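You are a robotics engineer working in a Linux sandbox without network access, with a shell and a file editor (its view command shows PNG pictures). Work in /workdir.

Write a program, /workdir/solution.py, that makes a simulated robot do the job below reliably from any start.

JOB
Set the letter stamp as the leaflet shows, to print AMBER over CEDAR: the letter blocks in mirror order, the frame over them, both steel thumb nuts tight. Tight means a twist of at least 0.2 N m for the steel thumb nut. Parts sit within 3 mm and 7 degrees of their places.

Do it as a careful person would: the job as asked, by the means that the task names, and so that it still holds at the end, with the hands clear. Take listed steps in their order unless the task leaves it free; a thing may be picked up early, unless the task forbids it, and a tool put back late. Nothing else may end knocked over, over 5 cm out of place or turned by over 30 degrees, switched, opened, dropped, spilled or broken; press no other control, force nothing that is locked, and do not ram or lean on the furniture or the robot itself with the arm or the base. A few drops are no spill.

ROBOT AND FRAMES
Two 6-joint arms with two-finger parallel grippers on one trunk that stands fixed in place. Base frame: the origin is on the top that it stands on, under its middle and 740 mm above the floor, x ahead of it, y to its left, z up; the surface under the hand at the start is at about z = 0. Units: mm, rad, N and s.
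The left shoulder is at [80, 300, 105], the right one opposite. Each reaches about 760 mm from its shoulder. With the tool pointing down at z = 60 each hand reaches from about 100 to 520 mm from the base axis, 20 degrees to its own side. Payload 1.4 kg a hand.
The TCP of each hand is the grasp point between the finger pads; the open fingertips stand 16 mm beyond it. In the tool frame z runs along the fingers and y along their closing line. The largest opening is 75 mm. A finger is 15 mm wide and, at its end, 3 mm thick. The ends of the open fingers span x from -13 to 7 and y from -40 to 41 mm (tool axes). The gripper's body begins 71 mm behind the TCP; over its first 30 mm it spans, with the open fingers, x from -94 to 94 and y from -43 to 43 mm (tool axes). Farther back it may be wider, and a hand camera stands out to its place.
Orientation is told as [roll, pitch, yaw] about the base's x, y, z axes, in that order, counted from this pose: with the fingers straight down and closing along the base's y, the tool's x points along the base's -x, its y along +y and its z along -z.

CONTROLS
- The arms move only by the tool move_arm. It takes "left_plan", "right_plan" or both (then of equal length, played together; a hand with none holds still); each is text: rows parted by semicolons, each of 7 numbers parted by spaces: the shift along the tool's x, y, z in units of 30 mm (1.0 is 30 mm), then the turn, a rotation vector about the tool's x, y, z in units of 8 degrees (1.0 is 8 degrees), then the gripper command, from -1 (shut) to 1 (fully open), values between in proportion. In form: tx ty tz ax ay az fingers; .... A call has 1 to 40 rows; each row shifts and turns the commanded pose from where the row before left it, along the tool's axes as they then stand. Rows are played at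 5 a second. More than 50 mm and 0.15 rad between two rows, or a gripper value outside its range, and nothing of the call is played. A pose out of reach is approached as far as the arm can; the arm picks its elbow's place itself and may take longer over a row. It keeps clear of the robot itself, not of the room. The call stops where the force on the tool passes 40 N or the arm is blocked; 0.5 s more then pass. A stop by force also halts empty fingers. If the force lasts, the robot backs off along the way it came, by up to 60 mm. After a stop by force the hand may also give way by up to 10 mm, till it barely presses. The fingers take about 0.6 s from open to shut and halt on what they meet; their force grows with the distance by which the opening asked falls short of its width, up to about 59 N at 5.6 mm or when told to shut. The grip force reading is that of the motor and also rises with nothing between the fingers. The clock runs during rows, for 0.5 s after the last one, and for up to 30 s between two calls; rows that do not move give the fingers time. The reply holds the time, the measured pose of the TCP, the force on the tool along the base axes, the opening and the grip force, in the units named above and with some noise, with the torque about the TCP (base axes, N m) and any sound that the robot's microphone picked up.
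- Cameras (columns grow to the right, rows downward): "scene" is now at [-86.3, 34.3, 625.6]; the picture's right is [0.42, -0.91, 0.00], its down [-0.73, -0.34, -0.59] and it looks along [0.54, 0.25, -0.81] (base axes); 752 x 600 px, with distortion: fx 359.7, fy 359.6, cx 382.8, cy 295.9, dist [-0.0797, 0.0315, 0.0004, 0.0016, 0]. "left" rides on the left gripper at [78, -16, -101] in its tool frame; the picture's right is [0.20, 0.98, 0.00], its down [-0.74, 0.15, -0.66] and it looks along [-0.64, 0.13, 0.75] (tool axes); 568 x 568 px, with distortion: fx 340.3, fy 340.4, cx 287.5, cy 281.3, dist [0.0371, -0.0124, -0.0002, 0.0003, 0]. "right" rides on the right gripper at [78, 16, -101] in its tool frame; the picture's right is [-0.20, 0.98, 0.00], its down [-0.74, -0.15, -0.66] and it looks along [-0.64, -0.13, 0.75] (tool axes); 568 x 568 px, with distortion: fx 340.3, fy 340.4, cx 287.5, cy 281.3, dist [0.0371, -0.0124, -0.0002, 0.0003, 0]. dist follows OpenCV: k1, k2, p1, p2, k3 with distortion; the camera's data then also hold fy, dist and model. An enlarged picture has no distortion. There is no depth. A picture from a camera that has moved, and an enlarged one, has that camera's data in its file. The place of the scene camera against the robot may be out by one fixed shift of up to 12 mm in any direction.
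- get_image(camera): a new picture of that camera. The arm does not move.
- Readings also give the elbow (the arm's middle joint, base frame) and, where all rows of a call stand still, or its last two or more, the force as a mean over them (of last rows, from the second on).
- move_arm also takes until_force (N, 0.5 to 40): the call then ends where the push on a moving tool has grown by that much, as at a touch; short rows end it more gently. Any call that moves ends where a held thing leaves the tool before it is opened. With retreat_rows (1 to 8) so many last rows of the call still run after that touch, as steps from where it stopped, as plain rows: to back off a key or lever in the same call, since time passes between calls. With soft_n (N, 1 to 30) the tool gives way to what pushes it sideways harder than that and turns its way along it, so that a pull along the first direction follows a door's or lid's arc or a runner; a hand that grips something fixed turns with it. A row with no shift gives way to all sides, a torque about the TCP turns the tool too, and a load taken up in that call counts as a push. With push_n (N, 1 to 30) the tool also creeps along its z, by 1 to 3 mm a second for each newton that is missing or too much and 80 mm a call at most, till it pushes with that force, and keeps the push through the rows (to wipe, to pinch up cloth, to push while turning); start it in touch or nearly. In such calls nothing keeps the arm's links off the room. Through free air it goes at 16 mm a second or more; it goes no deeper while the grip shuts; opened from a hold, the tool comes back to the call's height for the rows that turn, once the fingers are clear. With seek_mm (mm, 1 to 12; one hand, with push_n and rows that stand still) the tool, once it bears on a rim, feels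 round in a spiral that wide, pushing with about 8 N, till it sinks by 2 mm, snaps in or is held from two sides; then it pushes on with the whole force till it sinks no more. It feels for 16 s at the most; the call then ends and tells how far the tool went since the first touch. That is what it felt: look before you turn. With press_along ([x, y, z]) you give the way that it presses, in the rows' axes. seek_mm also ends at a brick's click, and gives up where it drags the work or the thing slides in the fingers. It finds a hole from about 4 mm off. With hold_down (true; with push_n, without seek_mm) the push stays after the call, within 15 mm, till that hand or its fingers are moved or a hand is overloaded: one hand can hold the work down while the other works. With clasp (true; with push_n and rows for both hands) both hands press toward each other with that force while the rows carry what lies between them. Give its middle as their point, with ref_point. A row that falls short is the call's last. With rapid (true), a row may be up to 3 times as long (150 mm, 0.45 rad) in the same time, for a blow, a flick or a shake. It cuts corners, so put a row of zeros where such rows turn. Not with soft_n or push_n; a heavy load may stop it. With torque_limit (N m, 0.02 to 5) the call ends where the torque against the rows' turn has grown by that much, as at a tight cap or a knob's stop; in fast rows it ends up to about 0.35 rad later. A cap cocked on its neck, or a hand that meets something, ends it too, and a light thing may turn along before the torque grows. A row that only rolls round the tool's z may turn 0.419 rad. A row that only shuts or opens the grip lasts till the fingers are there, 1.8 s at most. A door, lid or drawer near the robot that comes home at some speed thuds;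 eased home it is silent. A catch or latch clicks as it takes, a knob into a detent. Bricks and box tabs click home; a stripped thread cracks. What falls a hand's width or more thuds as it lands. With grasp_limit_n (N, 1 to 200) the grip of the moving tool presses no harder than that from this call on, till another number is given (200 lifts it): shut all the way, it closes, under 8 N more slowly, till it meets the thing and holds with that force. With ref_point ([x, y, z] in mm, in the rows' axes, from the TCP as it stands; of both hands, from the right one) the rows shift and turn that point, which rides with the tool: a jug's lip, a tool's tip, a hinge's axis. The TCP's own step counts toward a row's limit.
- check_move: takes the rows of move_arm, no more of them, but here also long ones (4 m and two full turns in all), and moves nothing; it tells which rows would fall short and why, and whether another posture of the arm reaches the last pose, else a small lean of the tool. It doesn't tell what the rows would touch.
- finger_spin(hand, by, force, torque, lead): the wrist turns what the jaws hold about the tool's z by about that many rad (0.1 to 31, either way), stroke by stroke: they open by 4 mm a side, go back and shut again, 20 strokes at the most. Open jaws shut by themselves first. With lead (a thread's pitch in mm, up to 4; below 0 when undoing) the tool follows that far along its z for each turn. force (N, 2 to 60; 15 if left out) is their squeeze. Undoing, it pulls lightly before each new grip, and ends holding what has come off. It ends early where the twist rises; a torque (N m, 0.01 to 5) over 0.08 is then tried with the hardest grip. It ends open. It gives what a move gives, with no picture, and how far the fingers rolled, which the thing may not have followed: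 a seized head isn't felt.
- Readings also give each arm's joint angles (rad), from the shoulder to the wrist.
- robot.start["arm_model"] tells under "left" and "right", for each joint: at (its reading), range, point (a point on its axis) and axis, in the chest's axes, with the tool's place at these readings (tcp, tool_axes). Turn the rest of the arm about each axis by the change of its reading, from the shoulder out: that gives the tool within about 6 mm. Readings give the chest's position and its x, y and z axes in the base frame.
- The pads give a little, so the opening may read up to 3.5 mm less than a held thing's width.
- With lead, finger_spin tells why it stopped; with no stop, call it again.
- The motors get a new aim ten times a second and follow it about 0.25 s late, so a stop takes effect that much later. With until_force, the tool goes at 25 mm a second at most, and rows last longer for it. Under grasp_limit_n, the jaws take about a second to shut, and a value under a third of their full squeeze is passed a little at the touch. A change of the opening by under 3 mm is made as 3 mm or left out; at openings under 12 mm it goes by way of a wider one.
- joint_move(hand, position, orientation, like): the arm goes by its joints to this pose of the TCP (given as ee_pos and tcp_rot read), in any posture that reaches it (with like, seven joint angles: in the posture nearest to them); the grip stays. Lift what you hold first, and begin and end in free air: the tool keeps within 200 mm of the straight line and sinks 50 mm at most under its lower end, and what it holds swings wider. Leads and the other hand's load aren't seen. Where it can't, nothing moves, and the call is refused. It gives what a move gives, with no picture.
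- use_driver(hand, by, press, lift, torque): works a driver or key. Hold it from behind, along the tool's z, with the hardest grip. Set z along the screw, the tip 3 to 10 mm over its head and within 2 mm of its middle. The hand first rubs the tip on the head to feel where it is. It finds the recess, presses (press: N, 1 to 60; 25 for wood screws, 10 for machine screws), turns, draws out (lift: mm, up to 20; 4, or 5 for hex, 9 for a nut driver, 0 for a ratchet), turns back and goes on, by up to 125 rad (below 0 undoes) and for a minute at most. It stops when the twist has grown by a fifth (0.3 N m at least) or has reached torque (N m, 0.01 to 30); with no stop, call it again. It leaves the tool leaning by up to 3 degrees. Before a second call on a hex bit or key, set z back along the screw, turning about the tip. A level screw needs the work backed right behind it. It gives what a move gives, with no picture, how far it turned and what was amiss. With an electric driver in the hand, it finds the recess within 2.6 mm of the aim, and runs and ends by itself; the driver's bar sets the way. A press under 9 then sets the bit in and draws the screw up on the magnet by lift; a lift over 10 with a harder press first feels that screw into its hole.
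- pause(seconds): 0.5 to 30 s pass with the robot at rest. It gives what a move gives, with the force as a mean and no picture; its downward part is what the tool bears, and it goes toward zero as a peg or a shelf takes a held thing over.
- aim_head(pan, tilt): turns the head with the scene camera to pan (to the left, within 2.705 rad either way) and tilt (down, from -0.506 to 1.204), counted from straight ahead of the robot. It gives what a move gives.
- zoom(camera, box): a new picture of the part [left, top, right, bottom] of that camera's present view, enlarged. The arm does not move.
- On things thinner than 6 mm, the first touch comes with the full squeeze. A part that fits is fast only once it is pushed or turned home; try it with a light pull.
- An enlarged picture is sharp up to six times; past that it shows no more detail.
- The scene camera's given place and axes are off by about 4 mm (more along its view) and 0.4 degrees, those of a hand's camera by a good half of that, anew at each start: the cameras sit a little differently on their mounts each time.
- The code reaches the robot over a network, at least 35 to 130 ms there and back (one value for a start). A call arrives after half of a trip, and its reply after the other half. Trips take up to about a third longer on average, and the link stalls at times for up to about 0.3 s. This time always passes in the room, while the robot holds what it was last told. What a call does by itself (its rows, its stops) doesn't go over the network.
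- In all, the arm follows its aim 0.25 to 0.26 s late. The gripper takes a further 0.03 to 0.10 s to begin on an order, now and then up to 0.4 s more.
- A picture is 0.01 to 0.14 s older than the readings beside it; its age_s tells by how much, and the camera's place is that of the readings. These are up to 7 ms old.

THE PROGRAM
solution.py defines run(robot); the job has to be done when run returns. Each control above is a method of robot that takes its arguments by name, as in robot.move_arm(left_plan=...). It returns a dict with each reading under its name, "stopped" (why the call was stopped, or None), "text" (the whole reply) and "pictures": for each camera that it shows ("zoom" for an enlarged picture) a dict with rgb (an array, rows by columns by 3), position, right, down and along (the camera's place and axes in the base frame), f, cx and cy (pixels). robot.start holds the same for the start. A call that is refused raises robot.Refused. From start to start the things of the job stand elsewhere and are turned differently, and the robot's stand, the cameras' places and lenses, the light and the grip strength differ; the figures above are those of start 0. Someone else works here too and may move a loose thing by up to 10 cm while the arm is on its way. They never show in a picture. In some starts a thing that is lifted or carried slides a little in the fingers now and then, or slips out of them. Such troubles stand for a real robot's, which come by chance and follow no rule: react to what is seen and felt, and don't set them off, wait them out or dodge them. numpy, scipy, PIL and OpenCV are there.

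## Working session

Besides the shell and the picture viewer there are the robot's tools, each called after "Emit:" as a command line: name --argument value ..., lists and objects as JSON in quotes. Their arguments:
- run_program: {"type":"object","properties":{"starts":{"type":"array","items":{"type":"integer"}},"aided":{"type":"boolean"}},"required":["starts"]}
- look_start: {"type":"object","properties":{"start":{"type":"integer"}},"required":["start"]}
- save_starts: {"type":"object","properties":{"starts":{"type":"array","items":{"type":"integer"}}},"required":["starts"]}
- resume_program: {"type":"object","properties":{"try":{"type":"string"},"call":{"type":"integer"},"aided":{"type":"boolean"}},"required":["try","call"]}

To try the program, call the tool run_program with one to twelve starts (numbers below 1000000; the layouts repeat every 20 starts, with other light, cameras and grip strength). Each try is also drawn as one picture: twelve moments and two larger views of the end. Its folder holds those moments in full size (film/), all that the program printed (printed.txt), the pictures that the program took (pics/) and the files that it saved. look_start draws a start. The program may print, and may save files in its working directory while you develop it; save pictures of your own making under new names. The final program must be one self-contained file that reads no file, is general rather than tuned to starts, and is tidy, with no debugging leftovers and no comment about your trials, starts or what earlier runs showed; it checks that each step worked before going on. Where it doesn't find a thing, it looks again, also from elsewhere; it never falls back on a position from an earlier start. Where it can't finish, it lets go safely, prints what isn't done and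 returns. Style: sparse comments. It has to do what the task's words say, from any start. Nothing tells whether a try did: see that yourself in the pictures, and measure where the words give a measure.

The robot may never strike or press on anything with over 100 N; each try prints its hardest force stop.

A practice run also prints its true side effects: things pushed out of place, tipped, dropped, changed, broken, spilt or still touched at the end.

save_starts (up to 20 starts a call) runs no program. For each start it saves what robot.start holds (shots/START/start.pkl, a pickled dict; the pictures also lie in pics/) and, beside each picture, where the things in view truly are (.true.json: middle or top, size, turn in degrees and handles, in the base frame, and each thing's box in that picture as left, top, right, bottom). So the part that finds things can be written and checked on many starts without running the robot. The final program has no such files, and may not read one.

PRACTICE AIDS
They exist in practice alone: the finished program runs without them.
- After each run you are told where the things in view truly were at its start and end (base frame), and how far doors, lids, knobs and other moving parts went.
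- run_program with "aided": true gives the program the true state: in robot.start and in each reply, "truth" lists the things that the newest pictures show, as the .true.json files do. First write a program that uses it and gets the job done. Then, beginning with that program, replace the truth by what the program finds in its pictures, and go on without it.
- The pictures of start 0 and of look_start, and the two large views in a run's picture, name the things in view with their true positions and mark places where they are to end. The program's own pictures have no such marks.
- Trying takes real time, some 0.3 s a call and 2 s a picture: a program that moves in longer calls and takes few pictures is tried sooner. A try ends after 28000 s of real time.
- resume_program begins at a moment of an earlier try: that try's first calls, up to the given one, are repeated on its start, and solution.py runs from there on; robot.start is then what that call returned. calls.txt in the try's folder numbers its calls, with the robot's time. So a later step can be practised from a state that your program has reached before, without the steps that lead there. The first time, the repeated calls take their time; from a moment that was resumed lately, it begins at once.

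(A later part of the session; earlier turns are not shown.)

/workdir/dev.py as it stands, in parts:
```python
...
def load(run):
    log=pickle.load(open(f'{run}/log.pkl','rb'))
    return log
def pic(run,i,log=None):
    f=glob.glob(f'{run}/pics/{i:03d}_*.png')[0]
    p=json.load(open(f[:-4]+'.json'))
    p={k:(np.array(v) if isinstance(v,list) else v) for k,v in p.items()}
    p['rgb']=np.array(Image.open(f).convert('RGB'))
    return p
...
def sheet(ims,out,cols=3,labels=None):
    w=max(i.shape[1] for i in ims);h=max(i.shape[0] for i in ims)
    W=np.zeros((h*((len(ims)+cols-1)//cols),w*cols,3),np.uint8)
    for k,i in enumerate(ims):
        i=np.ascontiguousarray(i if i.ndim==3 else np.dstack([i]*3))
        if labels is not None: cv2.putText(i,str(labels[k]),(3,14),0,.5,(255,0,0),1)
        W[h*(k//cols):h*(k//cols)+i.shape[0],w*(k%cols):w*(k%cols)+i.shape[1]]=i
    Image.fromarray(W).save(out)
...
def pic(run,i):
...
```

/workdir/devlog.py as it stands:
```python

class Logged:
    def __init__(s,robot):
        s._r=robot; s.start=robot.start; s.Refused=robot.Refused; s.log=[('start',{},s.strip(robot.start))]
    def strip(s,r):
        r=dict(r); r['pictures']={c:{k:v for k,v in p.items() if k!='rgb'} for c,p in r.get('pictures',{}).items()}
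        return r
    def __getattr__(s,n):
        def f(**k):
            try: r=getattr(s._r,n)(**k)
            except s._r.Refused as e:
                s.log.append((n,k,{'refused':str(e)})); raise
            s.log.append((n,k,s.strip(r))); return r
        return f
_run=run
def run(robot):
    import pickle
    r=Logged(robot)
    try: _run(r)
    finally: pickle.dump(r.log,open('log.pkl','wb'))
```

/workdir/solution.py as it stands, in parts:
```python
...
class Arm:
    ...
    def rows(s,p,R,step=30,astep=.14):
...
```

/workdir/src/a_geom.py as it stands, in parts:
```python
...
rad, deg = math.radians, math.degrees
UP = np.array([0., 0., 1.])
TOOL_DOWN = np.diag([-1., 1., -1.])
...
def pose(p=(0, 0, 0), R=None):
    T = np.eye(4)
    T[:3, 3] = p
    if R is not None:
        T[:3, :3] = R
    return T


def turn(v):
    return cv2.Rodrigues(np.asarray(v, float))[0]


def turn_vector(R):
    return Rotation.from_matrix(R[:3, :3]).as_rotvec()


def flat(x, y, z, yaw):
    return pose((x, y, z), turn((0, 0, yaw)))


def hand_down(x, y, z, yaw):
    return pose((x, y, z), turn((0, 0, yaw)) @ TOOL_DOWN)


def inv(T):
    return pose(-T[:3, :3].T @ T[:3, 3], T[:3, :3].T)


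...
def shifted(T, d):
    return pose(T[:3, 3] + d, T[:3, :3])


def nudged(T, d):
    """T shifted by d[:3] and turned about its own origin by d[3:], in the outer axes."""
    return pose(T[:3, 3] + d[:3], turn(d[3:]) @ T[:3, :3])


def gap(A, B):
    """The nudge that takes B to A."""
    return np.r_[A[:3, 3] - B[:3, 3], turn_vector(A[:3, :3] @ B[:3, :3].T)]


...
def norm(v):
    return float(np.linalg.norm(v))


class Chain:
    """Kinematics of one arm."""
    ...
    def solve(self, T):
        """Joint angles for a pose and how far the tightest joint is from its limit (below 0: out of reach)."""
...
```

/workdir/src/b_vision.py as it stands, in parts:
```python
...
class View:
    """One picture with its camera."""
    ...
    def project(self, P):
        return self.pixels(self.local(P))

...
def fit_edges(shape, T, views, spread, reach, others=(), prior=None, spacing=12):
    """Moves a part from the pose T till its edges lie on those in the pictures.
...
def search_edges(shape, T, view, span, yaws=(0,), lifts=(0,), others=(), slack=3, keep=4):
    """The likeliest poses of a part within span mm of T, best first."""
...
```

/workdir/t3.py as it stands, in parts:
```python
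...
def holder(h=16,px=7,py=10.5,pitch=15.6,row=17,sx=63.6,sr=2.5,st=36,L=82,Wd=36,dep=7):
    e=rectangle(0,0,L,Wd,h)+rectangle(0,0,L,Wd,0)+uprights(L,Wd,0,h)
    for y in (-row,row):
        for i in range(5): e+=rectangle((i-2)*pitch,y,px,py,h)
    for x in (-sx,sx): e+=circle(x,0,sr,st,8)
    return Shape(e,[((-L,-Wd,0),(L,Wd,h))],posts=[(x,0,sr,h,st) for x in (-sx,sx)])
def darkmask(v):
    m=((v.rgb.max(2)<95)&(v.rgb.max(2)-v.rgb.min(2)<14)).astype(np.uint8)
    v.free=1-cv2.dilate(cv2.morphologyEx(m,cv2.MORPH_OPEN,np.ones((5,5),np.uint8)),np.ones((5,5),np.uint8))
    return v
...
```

View /tmp/a.png

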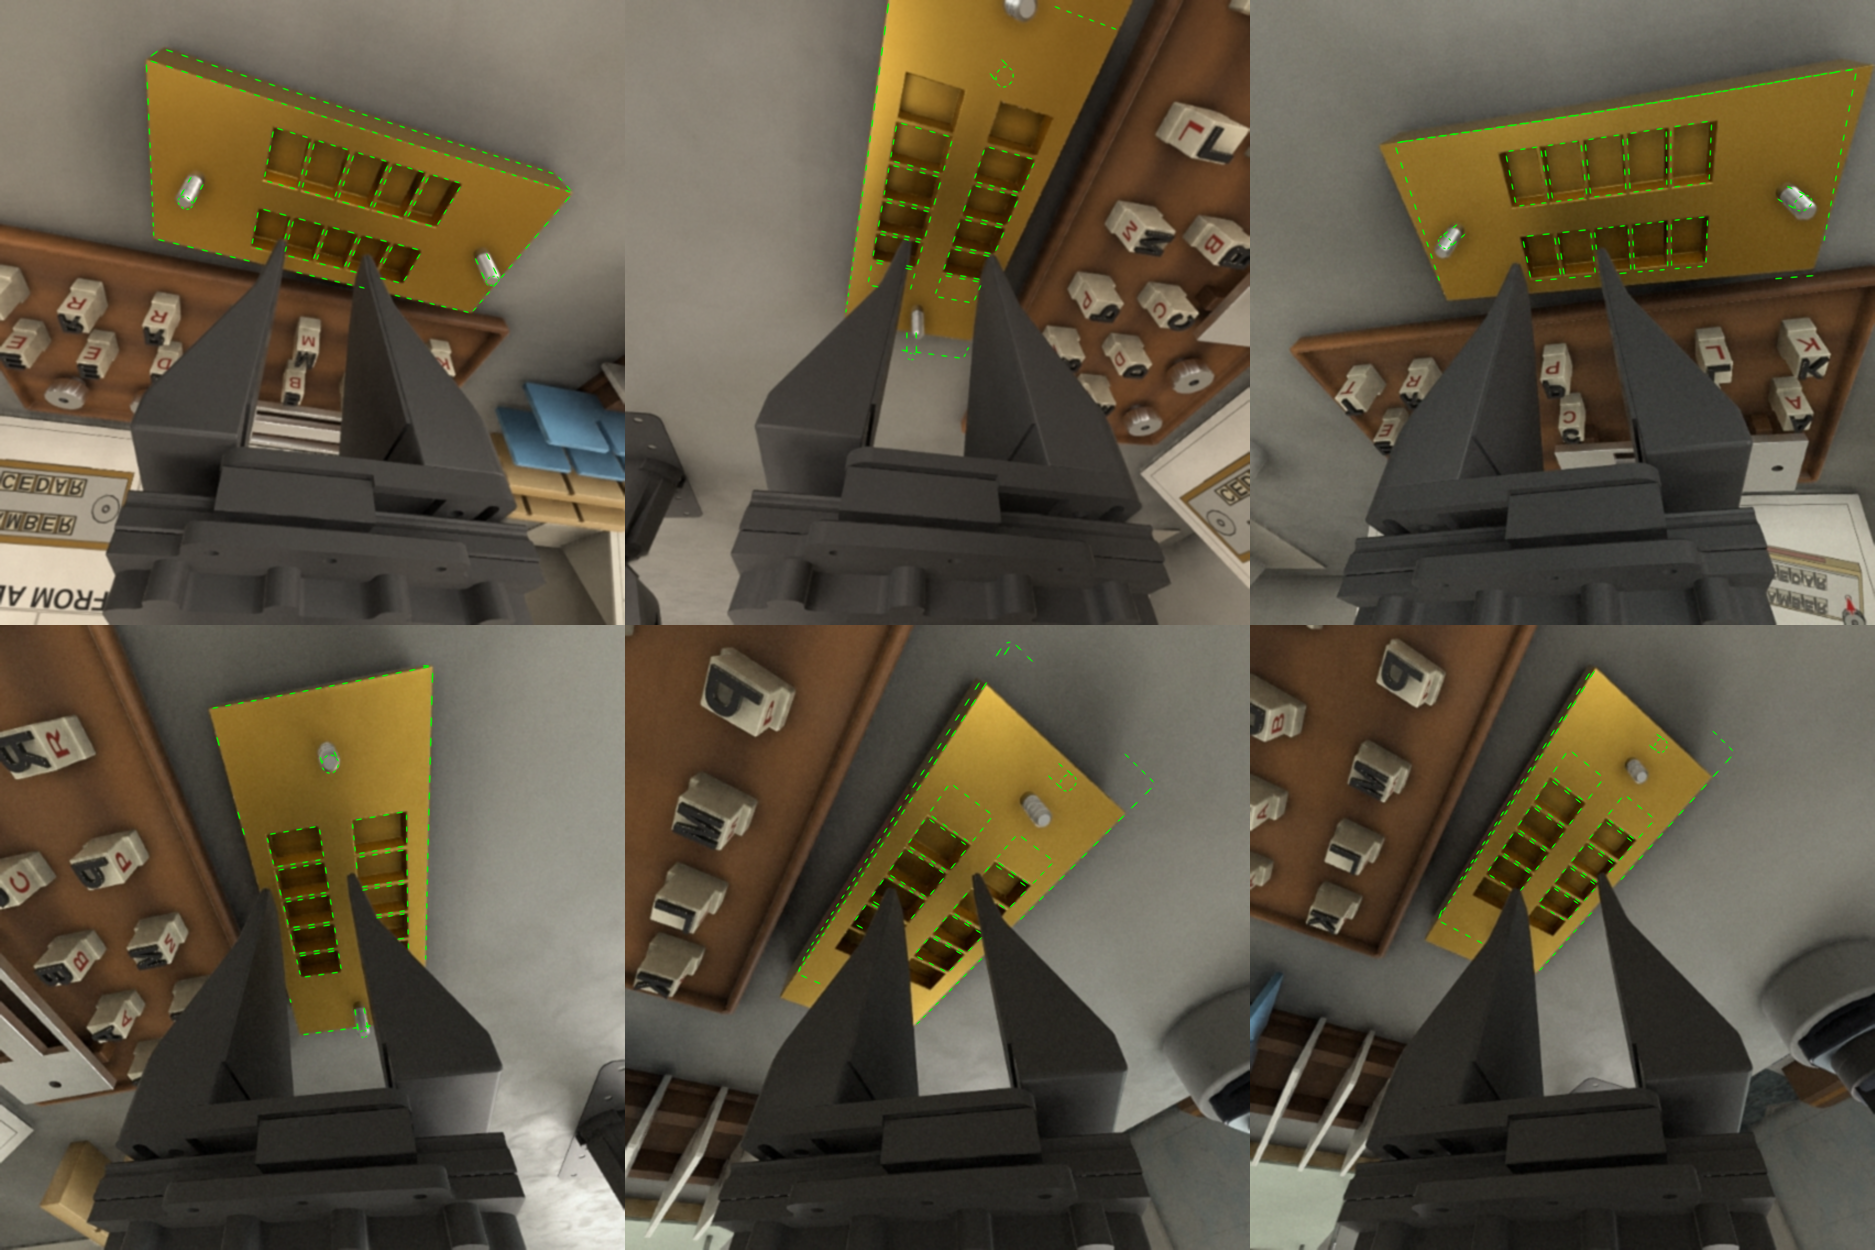

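```bash
cd /workdir; cat > exp_arm.py <<'E'
class Arm:
    def __init__(s,robot,n):
        s.r,s.n=robot,n; s.last=st=robot.start
        s.chain=Chain(st['arm_model'][n],pose(st['chest position'],np.array(st['chest axes']).T))
        s.aim=s.read(); s.g=1.
    def read(s): return pose(s.last[s.n+'_ee_pos'],Rotation.from_euler('xyz',s.last[s.n+'_tcp_rot']).as_matrix()@TOOL_DOWN)
    def go(s,T,w=None,step=30,still=2,**k):
        if w is not None: s.g=w/37.5-1
        m=s.chain.solve(T)[1]
        assert m>0,(m,T)
        d=T[:3,3]-s.aim[:3,3]; r=turn_vector(s.aim[:3,:3].T@T[:3,:3])
        n=max(1,int(np.ceil(max(norm(d)/step,norm(r)/.14)))); R=s.aim[:3,:3]; rows=[]
        for i in range(n):
            rows.append([*(R.T@d/n/30),*(r/n/rad(8)),s.g]); R=R@turn(r/n)
        rows+=[[0]*6+[s.g]]*still
        s.last=s.r.move_arm(**{s.n+'_plan':';'.join(' '.join('%.5f'%v for v in r) for r in rows)},**k)
        s.aim=T if not s.last['stopped'] else s.read()
def scene_zoom(robot,P,h):
    v=View(robot.get_image(camera='scene')['pictures']['scene']); u,w=v.project(np.array(P,float))
    robot.zoom(camera='scene',box=[int(u-h),int(w-h*.8),int(u+h),int(w+h*.8)])
E
cat src/a_geom.py src/b_vision.py exp_arm.py > solution.py; cat >> solution.py <<'E'
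def run(robot):
    T={t['name']:t for t in robot.start['truth']}
    H=np.array(T['brass letter holder']['centre']); M=np.array(T['letter m']['centre'])
    robot.aim_head(pan=0.,tilt=.9)
    for n,sg in (('right',-1),('left',1)):
        A=Arm(robot,n); home=A.aim
        A.go(hand_down(340,sg*300,150,0)); A.go(hand_down(260,sg*120,150,0))
        A.go(hand_down(170,sg*130,100,0))
        for w in (75,50,25,12,0):
            A.go(A.aim,w,still=5); robot.get_image(camera=n)
            if w in (25,0): robot.zoom(camera=n,box=[215,170,365,320])
        if n=='left':
            A.go(hand_down(260,100,150,0),25)
            for roll in (0,-90,90):
                A.go(pose((300,100,260),turn((0,-rad(50),0))@hand_down(0,0,0,rad(roll))[:3,:3]))
                scene_zoom(robot,(280,100,275),62)
            A.go(hand_down(260,100,150,0))
            A.go(pose((H[0]-75,H[1]+60,45),turn((0,-rad(25),0))@TOOL_DOWN),75); robot.get_image(camera=n); robot.zoom(camera=n,box=[60,100,360,400])
            A.go(hand_down(200,60,120,0),25)
            B=hand_down(H[0],H[1],70,-rad(90)); A.go(shifted(B,(0,0,30))); A.go(B)
            for d in [(0,0,0)]+[(1,0,0)]*3+[(-1,0,0)]*5+[(0,1,0)]*3+[(0,-1,0)]*4+[(0,0,-2)]*2+[(0,0,2)]*2+[(10,10,0),(-10,-10,0),(-10,10,0),(10,-10,0)]:
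                A.go(shifted(A.aim,d)); robot.zoom(camera=n,box=[130,10,450,330])
            A.go(shifted(A.aim,(0,0,40)))
        A.go(hand_down(260,sg*120,150,0)); A.go(hand_down(300,sg*300,150,0))
E
cat devlog.py >> solution.py
```

```text
(no output)
```

Emit:
run_program --starts '[16]' --aided true

```text
start 16: the program crashed; ended at 47 s after 40 calls; force stops 0; side effects: none; picture: runs/006_start16/film.png
truly, at the start (base frame, mm): brass letter holder middle [255.0, 16.0, 21.0], turned -94.0 degrees; letter a middle [413.0, 141.0, 19.0], turned -91.0 degrees; letter a middle [413.0, 99.0, 19.0], turned -91.0 degrees; letter b middle [412.0, 57.0, 19.0], turned -91.0 degrees; letter c middle [411.0, 15.0, 19.0], turned -91.0 degrees; letter d middle [411.0, -27.0, 19.0], turned -91.0 degrees; letter e middle [410.0, -69.0, 19.0], turned -91.0 degrees; letter e middle [409.0, -111.0, 19.0], turned -91.0 degrees; letter m middle [368.0, 58.0, 19.0], turned -91.0 degrees; letter r middle [367.0, -26.0, 19.0], turned -91.0 degrees; letter r middle [366.0, -68.0, 19.0], turned -91.0 degrees; locking frame middle [470.0, 74.0, 21.0], turned -91.0 degrees; steel thumb nut middle [468.0, -44.0, 14.0], turned 89.0 degrees; steel thumb nut middle [467.0, -102.0, 14.0], turned 89.0 degrees; mould pipe middle [433.0, -225.0, 50.0], turned -90.0 degrees; mould pipe middle [343.0, -225.0, 50.0], turned -90.0 degrees
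truly, at the end (base frame, mm): brass letter holder middle [255.0, 16.0, 21.0], turned -94.0 degrees; letter a middle [413.0, 141.0, 19.0], turned -91.0 degrees; letter a middle [413.0, 99.0, 19.0], turned -91.0 degrees; letter b middle [412.0, 57.0, 19.0], turned -91.0 degrees; letter c middle [411.0, 15.0, 19.0], turned -91.0 degrees; letter d middle [411.0, -27.0, 19.0], turned -91.0 degrees; letter e middle [410.0, -69.0, 19.0], turned -91.0 degrees; letter e middle [409.0, -111.0, 19.0], turned -91.0 degrees; letter m middle [368.0, 58.0, 19.0], turned -91.0 degrees; letter r middle [367.0, -26.0, 19.0], turned -91.0 degrees; letter r middle [366.0, -68.0, 19.0], turned -91.0 degrees; locking frame middle [470.0, 74.0, 21.0], turned -91.0 degrees; steel thumb nut middle [468.0, -44.0, 14.0], turned 89.0 degrees; steel thumb nut middle [467.0, -102.0, 14.0], turned 89.0 degrees; mould pipe middle [343.0, -225.0, 50.0], turned -90.0 degrees; mould pipe middle [253.0, -225.0, 50.0], turned -90.0 degrees
Traceback (most recent call last):
  File "solution.py", line 433, in run
    try: _run(r)
         ~~~~^^^
  File "solution.py", line 405, in run
    A.go(pose((300,100,260),turn((0,-rad(50),0))@hand_down(0,0,0,rad(roll))[:3,:3]))
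    ~~~~^^^^^^^^^^^^^^^^^^^^^^^^^^^^^^^^^^^^^^^^^^^^^^^^^^^^^^^^^^^^^^^^^^^^^^^^^^^^
  File "solution.py", line 380, in go
    assert m>0,(m,T)
           ^^^
AssertionError: (-0.23767505065414385, array([[-3.93593894e-17, -6.42787610e-01,  7.66044443e-01,
         3.00000000e+02],
       [-1.00000000e+00,  6.12323400e-17,  0.00000000e+00,
         1.00000000e+02],
       [-4.69066938e-17, -7.66044443e-01, -6.42787610e-01,
         2.60000000e+02],
       [ 0.00000000e+00,  0.00000000e+00,  0.00000000e+00,
         1.00000000e+00]]))
```

```bash
cd /workdir; cat src/a_geom.py src/b_vision.py exp_arm.py > solution.py; cat >> solution.py <<'E'
def run(robot):
    H=np.array([255,16,21.])
    n='left'; A=Arm(robot,n); A.g=25/37.5-1
    for roll in (45,90):
        A.go(pose((300,100,260),turn((0,-rad(50),0))@hand_down(0,0,0,rad(roll))[:3,:3]))
    scene_zoom(robot,(280,100,275),62)
    A.go(hand_down(260,100,150,0))
    A.go(pose((H[0]-75,H[1]+60,45),turn((0,-rad(25),0))@TOOL_DOWN),75); robot.get_image(camera=n); robot.zoom(camera=n,box=[60,100,360,400])
    A.go(hand_down(200,60,120,0),25)
    B=hand_down(H[0],H[1],75,-rad(90)); A.go(shifted(B,(0,0,30))); A.go(B)
    for d in [(0,0,0)]+[(1,0,0)]*3+[(-1,0,0)]*5+[(0,1,0)]*3+[(0,-1,0)]*4+[(0,0,-2)]*2+[(0,0,2)]*2+[(10,10,0),(-10,-10,0),(-10,10,0),(10,-10,0)]:
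        A.go(shifted(A.aim,d)); robot.zoom(camera=n,box=[130,10,450,330])
    A.go(shifted(A.aim,(0,0,40)))
E
cat devlog.py >> solution.py; tail -5 runs/006_start16/calls.txt
```

```text
36 42.7 s get_image
37 42.9 s zoom
38 46.3 s move_arm
39 46.4 s get_image
40 46.6 s zoom
```

Emit:
resume_program --try "runs/006_start16" --call 38

```text
start 16: the program crashed; ended at 51 s after 1 calls; force stops 0; side effects: none; picture: runs/007_start16/film.png
truly, at the start (base frame, mm): brass letter holder middle [255.0, 16.0, 21.0], turned -94.0 degrees; letter a middle [413.0, 141.0, 19.0], turned -91.0 degrees; letter a middle [413.0, 99.0, 19.0], turned -91.0 degrees; letter b middle [412.0, 57.0, 19.0], turned -91.0 degrees; letter c middle [411.0, 15.0, 19.0], turned -91.0 degrees; letter d middle [411.0, -27.0, 19.0], turned -91.0 degrees; letter e middle [410.0, -69.0, 19.0], turned -91.0 degrees; letter e middle [409.0, -111.0, 19.0], turned -91.0 degrees; letter m middle [368.0, 58.0, 19.0], turned -91.0 degrees; letter r middle [367.0, -26.0, 19.0], turned -91.0 degrees; letter r middle [366.0, -68.0, 19.0], turned -91.0 degrees; locking frame middle [470.0, 74.0, 21.0], turned -91.0 degrees; steel thumb nut middle [468.0, -44.0, 14.0], turned 89.0 degrees; steel thumb nut middle [467.0, -102.0, 14.0], turned 89.0 degrees; mould pipe middle [433.0, -225.0, 50.0], turned -90.0 degrees; mould pipe middle [343.0, -225.0, 50.0], turned -90.0 degrees
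truly, at the end (base frame, mm): brass letter holder middle [255.0, 16.0, 21.0], turned -94.0 degrees; letter a middle [413.0, 141.0, 19.0], turned -91.0 degrees; letter b middle [412.0, 57.0, 19.0], turned -91.0 degrees; letter c middle [411.0, 15.0, 19.0], turned -91.0 degrees; letter d middle [411.0, -27.0, 19.0], turned -91.0 degrees; letter e middle [410.0, -69.0, 19.0], turned -91.0 degrees; letter e middle [409.0, -111.0, 19.0], turned -91.0 degrees; letter r middle [367.0, -26.0, 19.0], turned -91.0 degrees; letter r middle [366.0, -68.0, 19.0], turned -91.0 degrees; locking frame middle [470.0, 74.0, 21.0], turned -91.0 degrees; steel thumb nut middle [468.0, -44.0, 14.0], turned 89.0 degrees; steel thumb nut middle [467.0, -102.0, 14.0], turned 89.0 degrees; mould pipe middle [343.0, -225.0, 50.0], turned -90.0 degrees; mould pipe middle [253.0, -225.0, 50.0], turned -90.0 degrees; end cup middle [333.0, -310.0, 11.0], turned -90.0 degrees; end cup middle [243.0, -310.0, 11.0], turned -90.0 degrees
Traceback (most recent call last):
  File "solution.py", line 422, in run
    try: _run(r)
         ~~~~^^^
  File "solution.py", line 395, in run
    A.go(pose((300,100,260),turn((0,-rad(50),0))@hand_down(0,0,0,rad(roll))[:3,:3]))
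    ~~~~^^^^^^^^^^^^^^^^^^^^^^^^^^^^^^^^^^^^^^^^^^^^^^^^^^^^^^^^^^^^^^^^^^^^^^^^^^^^
  File "solution.py", line 380, in go
    assert m>0,(m,T)
           ^^^
AssertionError: (-0.23767505065414385, array([[-3.93593894e-17, -6.42787610e-01,  7.66044443e-01,
         3.00000000e+02],
       [-1.00000000e+00,  6.12323400e-17,  0.00000000e+00,
         1.00000000e+02],
       [-4.69066938e-17, -7.66044443e-01, -6.42787610e-01,
         2.60000000e+02],
       [ 0.00000000e+00,  0.00000000e+00,  0.00000000e+00,
         1.00000000e+00]]))
```

```bash
cd /workdir; sed -i 's/for roll in (45,90):/for roll in (30,60):/' solution.py
```

```text
(no output)
```

Emit:
resume_program --try "runs/006_start16" --call 38

```text
start 16: the program ran to its end; ended at 98 s after 60 calls; force stops 0; side effects: none; picture: runs/008_start16/film.png
truly, at the start (base frame, mm): brass letter holder middle [255.0, 16.0, 21.0], turned -94.0 degrees; letter a middle [413.0, 141.0, 19.0], turned -91.0 degrees; letter a middle [413.0, 99.0, 19.0], turned -91.0 degrees; letter b middle [412.0, 57.0, 19.0], turned -91.0 degrees; letter c middle [411.0, 15.0, 19.0], turned -91.0 degrees; letter d middle [411.0, -27.0, 19.0], turned -91.0 degrees; letter e middle [410.0, -69.0, 19.0], turned -91.0 degrees; letter e middle [409.0, -111.0, 19.0], turned -91.0 degrees; letter m middle [368.0, 58.0, 19.0], turned -91.0 degrees; letter r middle [367.0, -26.0, 19.0], turned -91.0 degrees; letter r middle [366.0, -68.0, 19.0], turned -91.0 degrees; locking frame middle [470.0, 74.0, 21.0], turned -91.0 degrees; steel thumb nut middle [468.0, -44.0, 14.0], turned 89.0 degrees; steel thumb nut middle [467.0, -102.0, 14.0], turned 89.0 degrees; mould pipe middle [433.0, -225.0,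 50.0], turned -90.0 degrees; mould pipe middle [343.0, -225.0, 50.0], turned -90.0 degrees
truly, at the end (base frame, mm): brass letter holder middle [255.0, 16.0, 21.0], turned -94.0 degrees; letter a middle [413.0, 141.0, 19.0], turned -91.0 degrees; letter a middle [413.0, 99.0, 19.0], turned -91.0 degrees; letter b middle [412.0, 57.0, 19.0], turned -91.0 degrees; letter c middle [411.0, 15.0, 19.0], turned -91.0 degrees; letter e middle [409.0, -111.0, 19.0], turned -91.0 degrees; letter m middle [368.0, 58.0, 19.0], turned -91.0 degrees; letter r middle [367.0, -26.0, 19.0], turned -91.0 degrees; letter r middle [366.0, -68.0, 19.0], turned -91.0 degrees; locking frame middle [470.0, 74.0, 21.0], turned -91.0 degrees; steel thumb nut middle [467.0, -102.0, 14.0], turned 89.0 degrees; mould pipe middle [343.0, -225.0, 50.0], turned -90.0 degrees; mould pipe middle [253.0, -225.0, 50.0], turned -90.0 degrees; letter p middle [367.0, 16.0, 19.0], turned -91.0 degrees; end cup middle [333.0, -310.0, 11.0], turned -90.0 degrees; end cup middle [243.0, -310.0, 11.0], turned -90.0 degrees
```

```bash
cd /workdir; cat > t4.py <<'E'
exec(open('src/a_geom.py').read()+open('src/b_vision.py').read())
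from dev import *
a='runs/006_start16';b='runs/008_start16'
la,lb=load(a),load(b)
print([(i,l[0],l[1].get('camera')) for i,l in enumerate(la) if l[2].get('pictures')])
print([(i,l[0],l[1].get('camera')) for i,l in enumerate(lb) if l[2].get('pictures')][:8])
def ax(p,log,i):
    v=View(p); r=[l[2] for l in log[:i] if 'left_ee_pos' in l[2]][-1]
    return p['rgb']
sheet([pic(a,40)['rgb'],pic(b,4)['rgb'],pic(b,8)['rgb'],pic(a,32)['rgb'],pic(a,37)['rgb'],pic(a,36)['rgb']],'/tmp/a.png',3)
E
python3 t4.py
```

```text
[(0, 'start', None), (6, 'get_image', 'right'), (8, 'get_image', 'right'), (10, 'get_image', 'right'), (11, 'zoom', 'right'), (13, 'get_image', 'right'), (15, 'get_image', 'right'), (16, 'zoom', 'right'), (23, 'get_image', 'left'), (25, 'get_image', 'left'), (27, 'get_image', 'left'), (28, 'zoom', 'left'), (30, 'get_image', 'left'), (32, 'get_image', 'left'), (33, 'zoom', 'left'), (36, 'get_image', 'scene'), (37, 'zoom', 'scene'), (39, 'get_image', 'scene'), (40, 'zoom', 'scene')]
[(3, 'get_image', 'scene'), (4, 'zoom', 'scene'), (7, 'get_image', 'left'), (8, 'zoom', 'left'), (13, 'zoom', 'left'), (15, 'zoom', 'left'), (17, 'zoom', 'left'), (19, 'zoom', 'left')]
```

View /tmp/a.png

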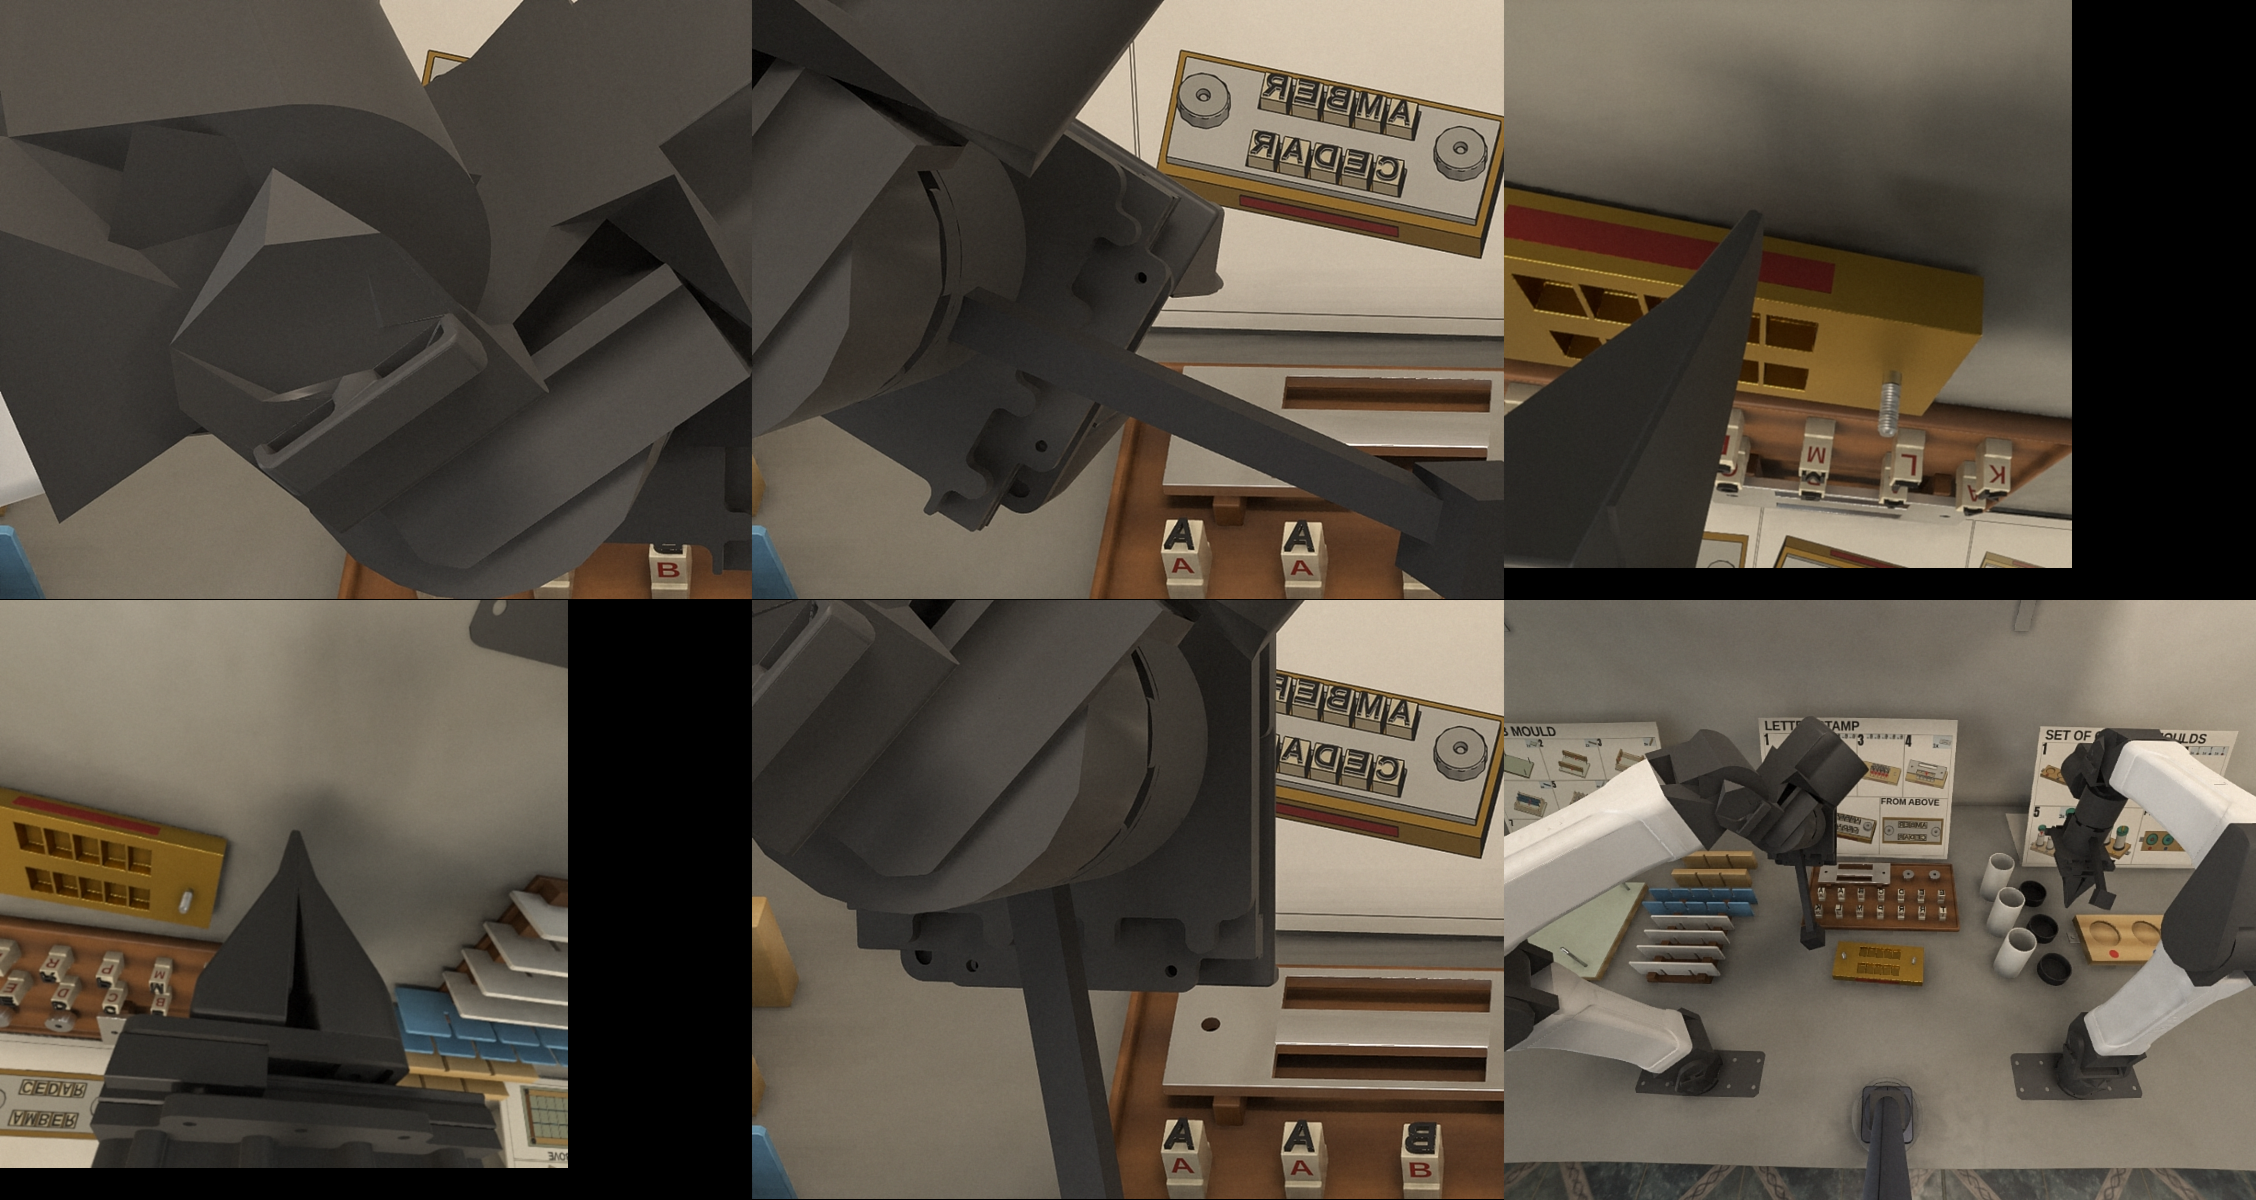

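```bash
cd /workdir; cat > t5.py <<'E'
exec(open('t3.py').read().split("if __name__")[0])
S=holder(h=16,sx=64.2,sr=3,st=35)
run='runs/008_start16'; log=load(run); T0=flat(255,16,0,rad(-94))
idx=[i for i,l in enumerate(log) if l[0]=='zoom'][2:]
T=None;first=None
for i in idx:
    v=darkmask(View(pic(run,i)))
    if T is None:
        c=search_edges(S,T0,v,30,yaws=np.radians([-3,0,3]),lifts=(0,8,16))
        T=max((fit_edges(S,U,[v],[15,15,15,.1,.1,.1],6) for U in c),key=lambda f:f.support).T
    F=fit_edges(S,T,[v],[15,15,15,.1,.1,.1],3); T=F.T
    r=log[i-1][2]; n='left'; M=pose(r[n+'_ee_pos'],Rotation.from_euler('xyz',r[n+'_tcp_rot']).as_matrix()@TOOL_DOWN)
    if first is None: first=F.T; C=inv(v.T)@M
    M2=v.T@C
    g=gap(first@inv(F.T)@M2,M2)
    print(i,M[:3,3],M2[:3,3]-M[:3,3],'true-read',g[:3],np.degrees(g[3:]),round(F.support,2),F.count,r['left_wrist_force'])
E
python3 t5.py
```

```text
13 [254.5  17.6  75.6] [0. 0. 0.] true-read [-0.  0.  0.] [0. 0. 0.] 0.91 295 [-0.6, 2.3, 1.1]
15 [256.1  17.2  75.1] [-0.13  0.15 -0.25] true-read [-0.61 -0.74  0.11] [ 0.03  0.16 -0.2 ] 0.91 293 [-1.6, 2.4, -1.3]
17 [257.3  17.4  75.1] [0.05 0.15 0.13] true-read [-1.35 -1.35 -0.08] [-0.05  0.12 -0.37] 0.9 304 [-2.0, 2.6, -0.8]
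19 [257.6  17.5  74.8] [0.17 0.16 0.22] true-read [-1.5  -1.27 -0.01] [-0.03  0.03 -0.35] 0.9 297 [-1.1, 0.5, 0.1]
21 [257.7  17.5  74.8] [0.05 0.28 0.21] true-read [-1.44 -1.37 -0.04] [-0.01  0.04 -0.35] 0.91 293 [-0.7, 0.7, 0.8]
23 [257.1  17.1  74.6] [0.1  0.17 0.19] true-read [-0.73 -0.91 -0.1 ] [-0.03  0.15 -0.25] 0.95 304 [0.9, 0.3, 1.2]
25 [256.5  17.2  74.7] [-0.03  0.36 -0.12] true-read [-0.38 -0.72 -0.36] [ 0.03  0.11 -0.16] 0.95 299 [0.5, -0.7, 0.9]
27 [254.9  17.9  73.5] [0.1  0.42 0.25] true-read [ 0.1  -0.38 -0.66] [ 0.18  0.22 -0.09] 0.94 287 [1.2, -1.2, -0.3]
29 [254.2  17.6  73.6] [-0.02  0.34  0.59] true-read [ 0.24 -0.23 -0.9 ] [ 0.09  0.31 -0.11] 0.96 282 [1.7, -1.5, 0.3]
31 [253.3  19.1  73.6] [0.   0.34 0.2 ] true-read [ 0.06 -0.25 -0.6 ] [ 0.18  0.19 -0.08] 0.91 277 [1.3, -3.2, -0.2]
33 [253.6  20.5  73.3] [-0.03  0.34  0.43] true-read [-0.71 -0.75 -0.66] [ 0.18  0.25 -0.24] 0.9 274 [0.7, -3.1, -0.8]
35 [253.   21.4  73.9] [0.2  0.55 0.13] true-read [-0.8  -1.07 -0.51] [ 0.21  0.32 -0.26] 0.91 281 [1.9, -2.8, 0.3]
37 [253.7  20.9  74. ] [-0.12  0.39  0.06] true-read [-0.89 -0.98 -0.19] [ 0.2   0.22 -0.23] 0.92 259 [-0.7, 0.8, -1.2]
39 [254.4  18.8  75. ] [-0.2  0.5 -0.1] true-read [-0.41 -0.74 -0.22] [ 0.04  0.19 -0.27] 0.96 288 [-1.3, 2.7, -0.8]
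41 [254.9  17.1  75.2] [-0.1   0.4   0.24] true-read [-0.03 -0.62 -0.31] [-0.01  0.17 -0.17] 0.96 302 [-0.8, 1.8, 0.0]
43 [255.4  15.7  75. ] [-0.15  0.35  0.18] true-read [ 0.33 -0.52 -0.25] [-0.08  0.16 -0.15] 0.97 300 [-1.9, 3.1, -1.0]
45 [254.2  16.3  73.6] [0.51 0.31 0.03] true-read [-0.08 -0.27  0.07] [ 0.05  0.12 -0.08] 0.91 284 [0.5, -0.1, 0.9]
47 [254.4  17.   71.7] [-0.02  0.12  0.15] true-read [ 0.04 -0.42  0.05] [ 0.06  0.18 -0.14] 0.95 297 [0.2, 0.8, 0.9]
49 [254.9  15.9  72.6] [-0.06  0.15  0.16] true-read [ 0.16 -0.32 -0.26] [ 0.02  0.15 -0.12] 0.93 299 [-0.1, 1.7, -1.0]
51 [254.8  15.7  74. ] [-0.25  0.29  0.13] true-read [ 0.42 -0.49 -0.38] [-0.06  0.16 -0.12] 0.97 303 [0.1, 2.1, -1.2]
53 [263.2  26.8  73.1] [0.01 0.12 0.24] true-read [-1.54 -1.42 -0.14] [ 0.31  0.2  -0.31] 0.92 313 [1.4, -2.1, 0.9]
55 [255.1  15.8  74.7] [0.04 0.3  0.09] true-read [ 0.32 -0.47 -0.24] [-0.04  0.1  -0.15] 0.94 301 [-0.9, 3.6, -1.4]
57 [245.2  26.7  73.1] [-0.46  0.45  0.15] true-read [ 0.69 -0.76 -0.03] [ 0.92  0.75 -0.11] 0.93 285 [1.6, -2.6, -0.2]
59 [254.9  15.2  74.7] [-0.02  0.17  0.19] true-read [-1.12 -1.52 -0.17] [-0.14  0.12 -0.4 ] 0.96 307 [-2.6, 2.7, -1.3]
```

```bash
cd /workdir; cat >> exp_arm.py <<'E'
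def path(s,Ts,step=30,still=2,**k):
    rows=[]; cur=s.aim
    for T,nmin in Ts:
        d=T[:3,3]-cur[:3,3]; r=turn_vector(cur[:3,:3].T@T[:3,:3])
        n=max(nmin,int(np.ceil(max(norm(d)/step,norm(r)/.14)))); R=cur[:3,:3]
        for i in range(n):
            rows.append([*(R.T@d/n/30),*(r/n/rad(8)),s.g]); R=R@turn(r/n)
        cur=T
    rows+=[[0]*6+[s.g]]*still
    s.last=s.r.move_arm(**{s.n+'_plan':';'.join(' '.join('%.5f'%v for v in r) for r in rows)},**k)
    s.aim=cur if not s.last['stopped'] else s.read()
E
cat src/a_geom.py src/b_vision.py exp_arm.py > solution.py; cat >> solution.py <<'E'
def run(robot):
    import pickle
    T={t['name']:t for t in robot.start['truth']}
    H=np.array(T['brass letter holder']['centre'])
    L,R=Arm(robot,'left'),Arm(robot,'right')
    for A,sg in ((L,1),(R,-1)):
        A.go(hand_down(330,sg*300,150,0)); A.go(hand_down(220,sg*200,150,0),25)
    L.go(hand_down(200,75,80,0))
    R.go(pose((200,-75,110),turn((rad(35),0,0))@hand_down(0,0,0,rad(90))[:3,:3]),75)
    for yaw,w in ((0,25),(-90,25),(-90,0)):
        L.go(hand_down(200,75,80,rad(yaw)),w,still=4)
        v=View(robot.get_image(camera='right')['pictures']['right']); u,w=v.project(L.read()[:3,3]+[0,0,10])
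        robot.zoom(camera='right',box=[int(u-70),int(w-70),int(u+70),int(w+70)])
    R.go(hand_down(220,-200,150,0),25); L.go(hand_down(220,200,150,0),25)
    out=[]; rng=np.random.default_rng(0)
    for A,sg in ((L,1),(R,-1)):
        B=hand_down(H[0],H[1],75,-sg*rad(60)); A.go(shifted(B,(0,0,50))); A.go(B)
        radial=np.r_[H[:2]-[60,sg*300],0]; radial/=norm(radial); tang=np.cross(UP,radial)
        for mode in range(3):
            for k in range(9):
                G=shifted(B,np.r_[rng.uniform(-1.5,1.5,2),0])
                if mode==0: path(A,[(G,1)])
                if mode==1: path(A,[(nudged(G,np.r_[0,0,4,rad(2)*radial+rad(2)*UP]),1),(nudged(G,np.r_[0,0,4,rad(2)*radial+rad(2)*UP]),1),(G,3)])
                if mode==2: path(A,[(nudged(G,np.r_[0,0,8,rad(3)*radial+rad(3)*UP]),1),(nudged(G,np.r_[0,0,8,rad(3)*radial+rad(3)*UP]),1),(shifted(G,(0,0,3)),3),(G,3)])
                robot.zoom(camera=A.n,box=[130,10,450,330]); out.append((A.n,mode,len(robot.log)-1,G))
        A.go(shifted(A.aim,(0,0,50))); A.go(hand_down(220,sg*220,150,0))
    pickle.dump(out,open('out.pkl','wb'))
E
cat devlog.py >> solution.py
```

```text
(no output)
```

Emit:
run_program --starts '[14]' --aided true

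```text
start 14: the program ran to its end; ended at 152 s after 133 calls; force stops 0; side effects: none; picture: runs/009_start14/film.png
truly, at the start (base frame, mm): brass letter holder middle [203.0, -4.0, 21.0], turned -36.0 degrees; letter a middle [387.0, 183.0, 19.0], turned -89.0 degrees; letter a middle [389.0, 141.0, 19.0], turned -89.0 degrees; letter b middle [390.0, 99.0, 19.0], turned -89.0 degrees; letter c middle [391.0, 57.0, 19.0], turned -89.0 degrees; letter d middle [392.0, 15.0, 19.0], turned -89.0 degrees; letter e middle [393.0, -27.0, 19.0], turned -89.0 degrees; letter e middle [394.0, -69.0, 19.0], turned -89.0 degrees; letter m middle [346.0, 98.0, 19.0], turned -89.0 degrees; letter r middle [348.0, 14.0, 19.0], turned -89.0 degrees; letter r middle [349.0, -28.0, 19.0], turned -89.0 degrees; locking frame middle [447.0, 118.0, 21.0], turned -89.0 degrees; steel thumb nut middle [450.0, 0.0, 14.0], turned 91.0 degrees; steel thumb nut middle [452.0, -58.0, 14.0], turned 91.0 degrees; mould pipe middle [433.0, -225.0, 50.0], turned -90.0 degrees; mould pipe middle [343.0, -225.0, 50.0], turned -90.0 degrees
truly, at the end (base frame, mm): brass letter holder middle [203.0, -4.0, 21.0], turned -36.0 degrees; letter a middle [387.0, 183.0, 19.0], turned -89.0 degrees; letter a middle [389.0, 141.0, 19.0], turned -89.0 degrees; letter b middle [390.0, 99.0, 19.0], turned -89.0 degrees; letter c middle [391.0, 57.0, 19.0], turned -89.0 degrees; letter d middle [392.0, 15.0, 19.0], turned -89.0 degrees; letter e middle [393.0, -27.0, 19.0], turned -89.0 degrees; letter e middle [394.0, -69.0, 19.0], turned -89.0 degrees; letter m middle [346.0, 98.0, 19.0], turned -89.0 degrees; letter r middle [348.0, 14.0, 19.0], turned -89.0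 degrees; letter r middle [349.0, -28.0, 19.0], turned -89.0 degrees; locking frame middle [447.0, 118.0, 21.0], turned -89.0 degrees; steel thumb nut middle [450.0, 0.0, 14.0], turned 91.0 degrees; steel thumb nut middle [452.0, -58.0, 14.0], turned 91.0 degrees; mould pipe middle [253.0, -225.0, 50.0], turned -90.0 degrees; mould pipe middle [343.0, -225.0, 50.0], turned -90.0 degrees
```

```bash
cd /workdir; cat > t6.py <<'E'
exec(open('t3.py').read().split("if __name__")[0])
S=holder(h=16,sx=64.2,sr=3,st=35)
run='runs/009_start14'; log=load(run); T0=flat(203,-4,0,rad(-36))
out=pickle.load(open(run+'/out.pkl','rb'))
z=[i for i,l in enumerate(log) if l[0]=='zoom'][:3]
sheet([pic(run,i)['rgb'] for i in z],'/tmp/a.png',3)
for n in ('left','right'):
  T=None;first=None
  for mode in range(3):
    E=[];Er=[]
    for _,_,i,G in [o for o in out if o[0]==n and o[1]==mode]:
        v=darkmask(View(pic(run,i)))
        r=log[i-1][2]; M=pose(r[n+'_ee_pos'],Rotation.from_euler('xyz',r[n+'_tcp_rot']).as_matrix()@TOOL_DOWN)
        if T is None:
            c=search_edges(S,T0,v,30,yaws=np.radians([-3,0,3]),lifts=(0,8,16),keep=8)
            T=max((fit_edges(S,U,[v],[15,15,15,.1,.1,.1],6) for U in c),key=lambda f:f.support).T
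        F=fit_edges(S,T,[v],[15,15,15,.1,.1,.1],3); T=F.T
        if first is None: first=F.T; C=inv(v.T)@M
        g=gap(first@inv(F.T)@v.T@C,G); E.append(np.r_[g[:3],np.degrees(g[3:]),F.support]); Er.append(gap(M,G)[:3])
    print(n,mode,'true-cmd mean',np.mean(E,0),'sd',np.std(E,0),'read sd',np.std(Er,0))
    if mode: print(np.array(E)[:,:3].T)
E
python3 t6.py
```

```text
left 0 true-cmd mean [38.55 13.61 -0.04  0.07  0.08 31.85  0.96] sd [0.94 0.45 0.44 0.17 0.09 0.11 0.01] read sd [0.72 0.3  0.37]
left 1 true-cmd mean [39.15 14.59 -1.26  0.55 -0.22 31.7   0.95] sd [0.46 0.53 0.5  0.07 0.07 0.08 0.01] read sd [0.49 0.59 0.42]
[[39.31 39.68 38.86 39.33 38.06 39.16 39.13 39.1  39.69]
 [13.92 14.03 14.52 15.05 14.59 14.82 14.73 14.   15.67]
 [-1.92 -1.92 -1.32 -0.52 -1.87 -0.85 -1.07 -1.13 -0.75]]
left 2 true-cmd mean [39.56 14.46 -0.33  0.47 -0.21 31.69  0.95] sd [0.41 0.65 0.95 0.13 0.08 0.12 0.01] read sd [0.41 0.64 0.83]
[[39.54 39.41 40.05 40.06 39.02 39.4  38.87 39.97 39.7 ]
 [14.34 15.53 14.41 13.93 13.52 13.88 14.39 14.61 15.53]
 [ 0.13 -1.    0.6   1.59  0.02 -0.44 -1.3  -1.06 -1.49]]
right 0 true-cmd mean [ 0.26 -0.35  0.11  0.1  -0.09 -0.31  0.91] sd [0.6  0.36 0.55 0.19 0.13 0.02 0.01] read sd [0.25 0.34 0.47]
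right 1 true-cmd mean [ 1.11 -1.02  1.24  0.14  0.16  0.01  0.91] sd [0.31 0.39 0.78 0.14 0.08 0.11 0.01] read sd [0.38 0.36 0.65]
[[ 1.06  1.71  1.1   0.89  1.31  0.57  1.34  1.11  0.9 ]
 [-1.41 -0.77 -0.53 -0.97 -1.8  -0.89 -0.84 -1.35 -0.62]
 [ 0.81  1.47  1.28  0.09  1.52  0.    2.52  2.01  1.48]]
right 2 true-cmd mean [ 0.68 -1.15  1.5   0.14  0.22 -0.03  0.91] sd [0.24 0.35 0.73 0.15 0.1  0.1  0.01] read sd [0.25 0.38 0.6 ]
[[ 0.33  0.72  0.87  0.55  0.65  0.65  0.58  1.24  0.57]
 [-0.96 -0.92 -0.73 -1.2  -0.83 -0.93 -1.42 -1.81 -1.58]
 [ 2.47  1.96  2.3   1.83  1.52  0.86  0.08  0.86  1.66]]
```

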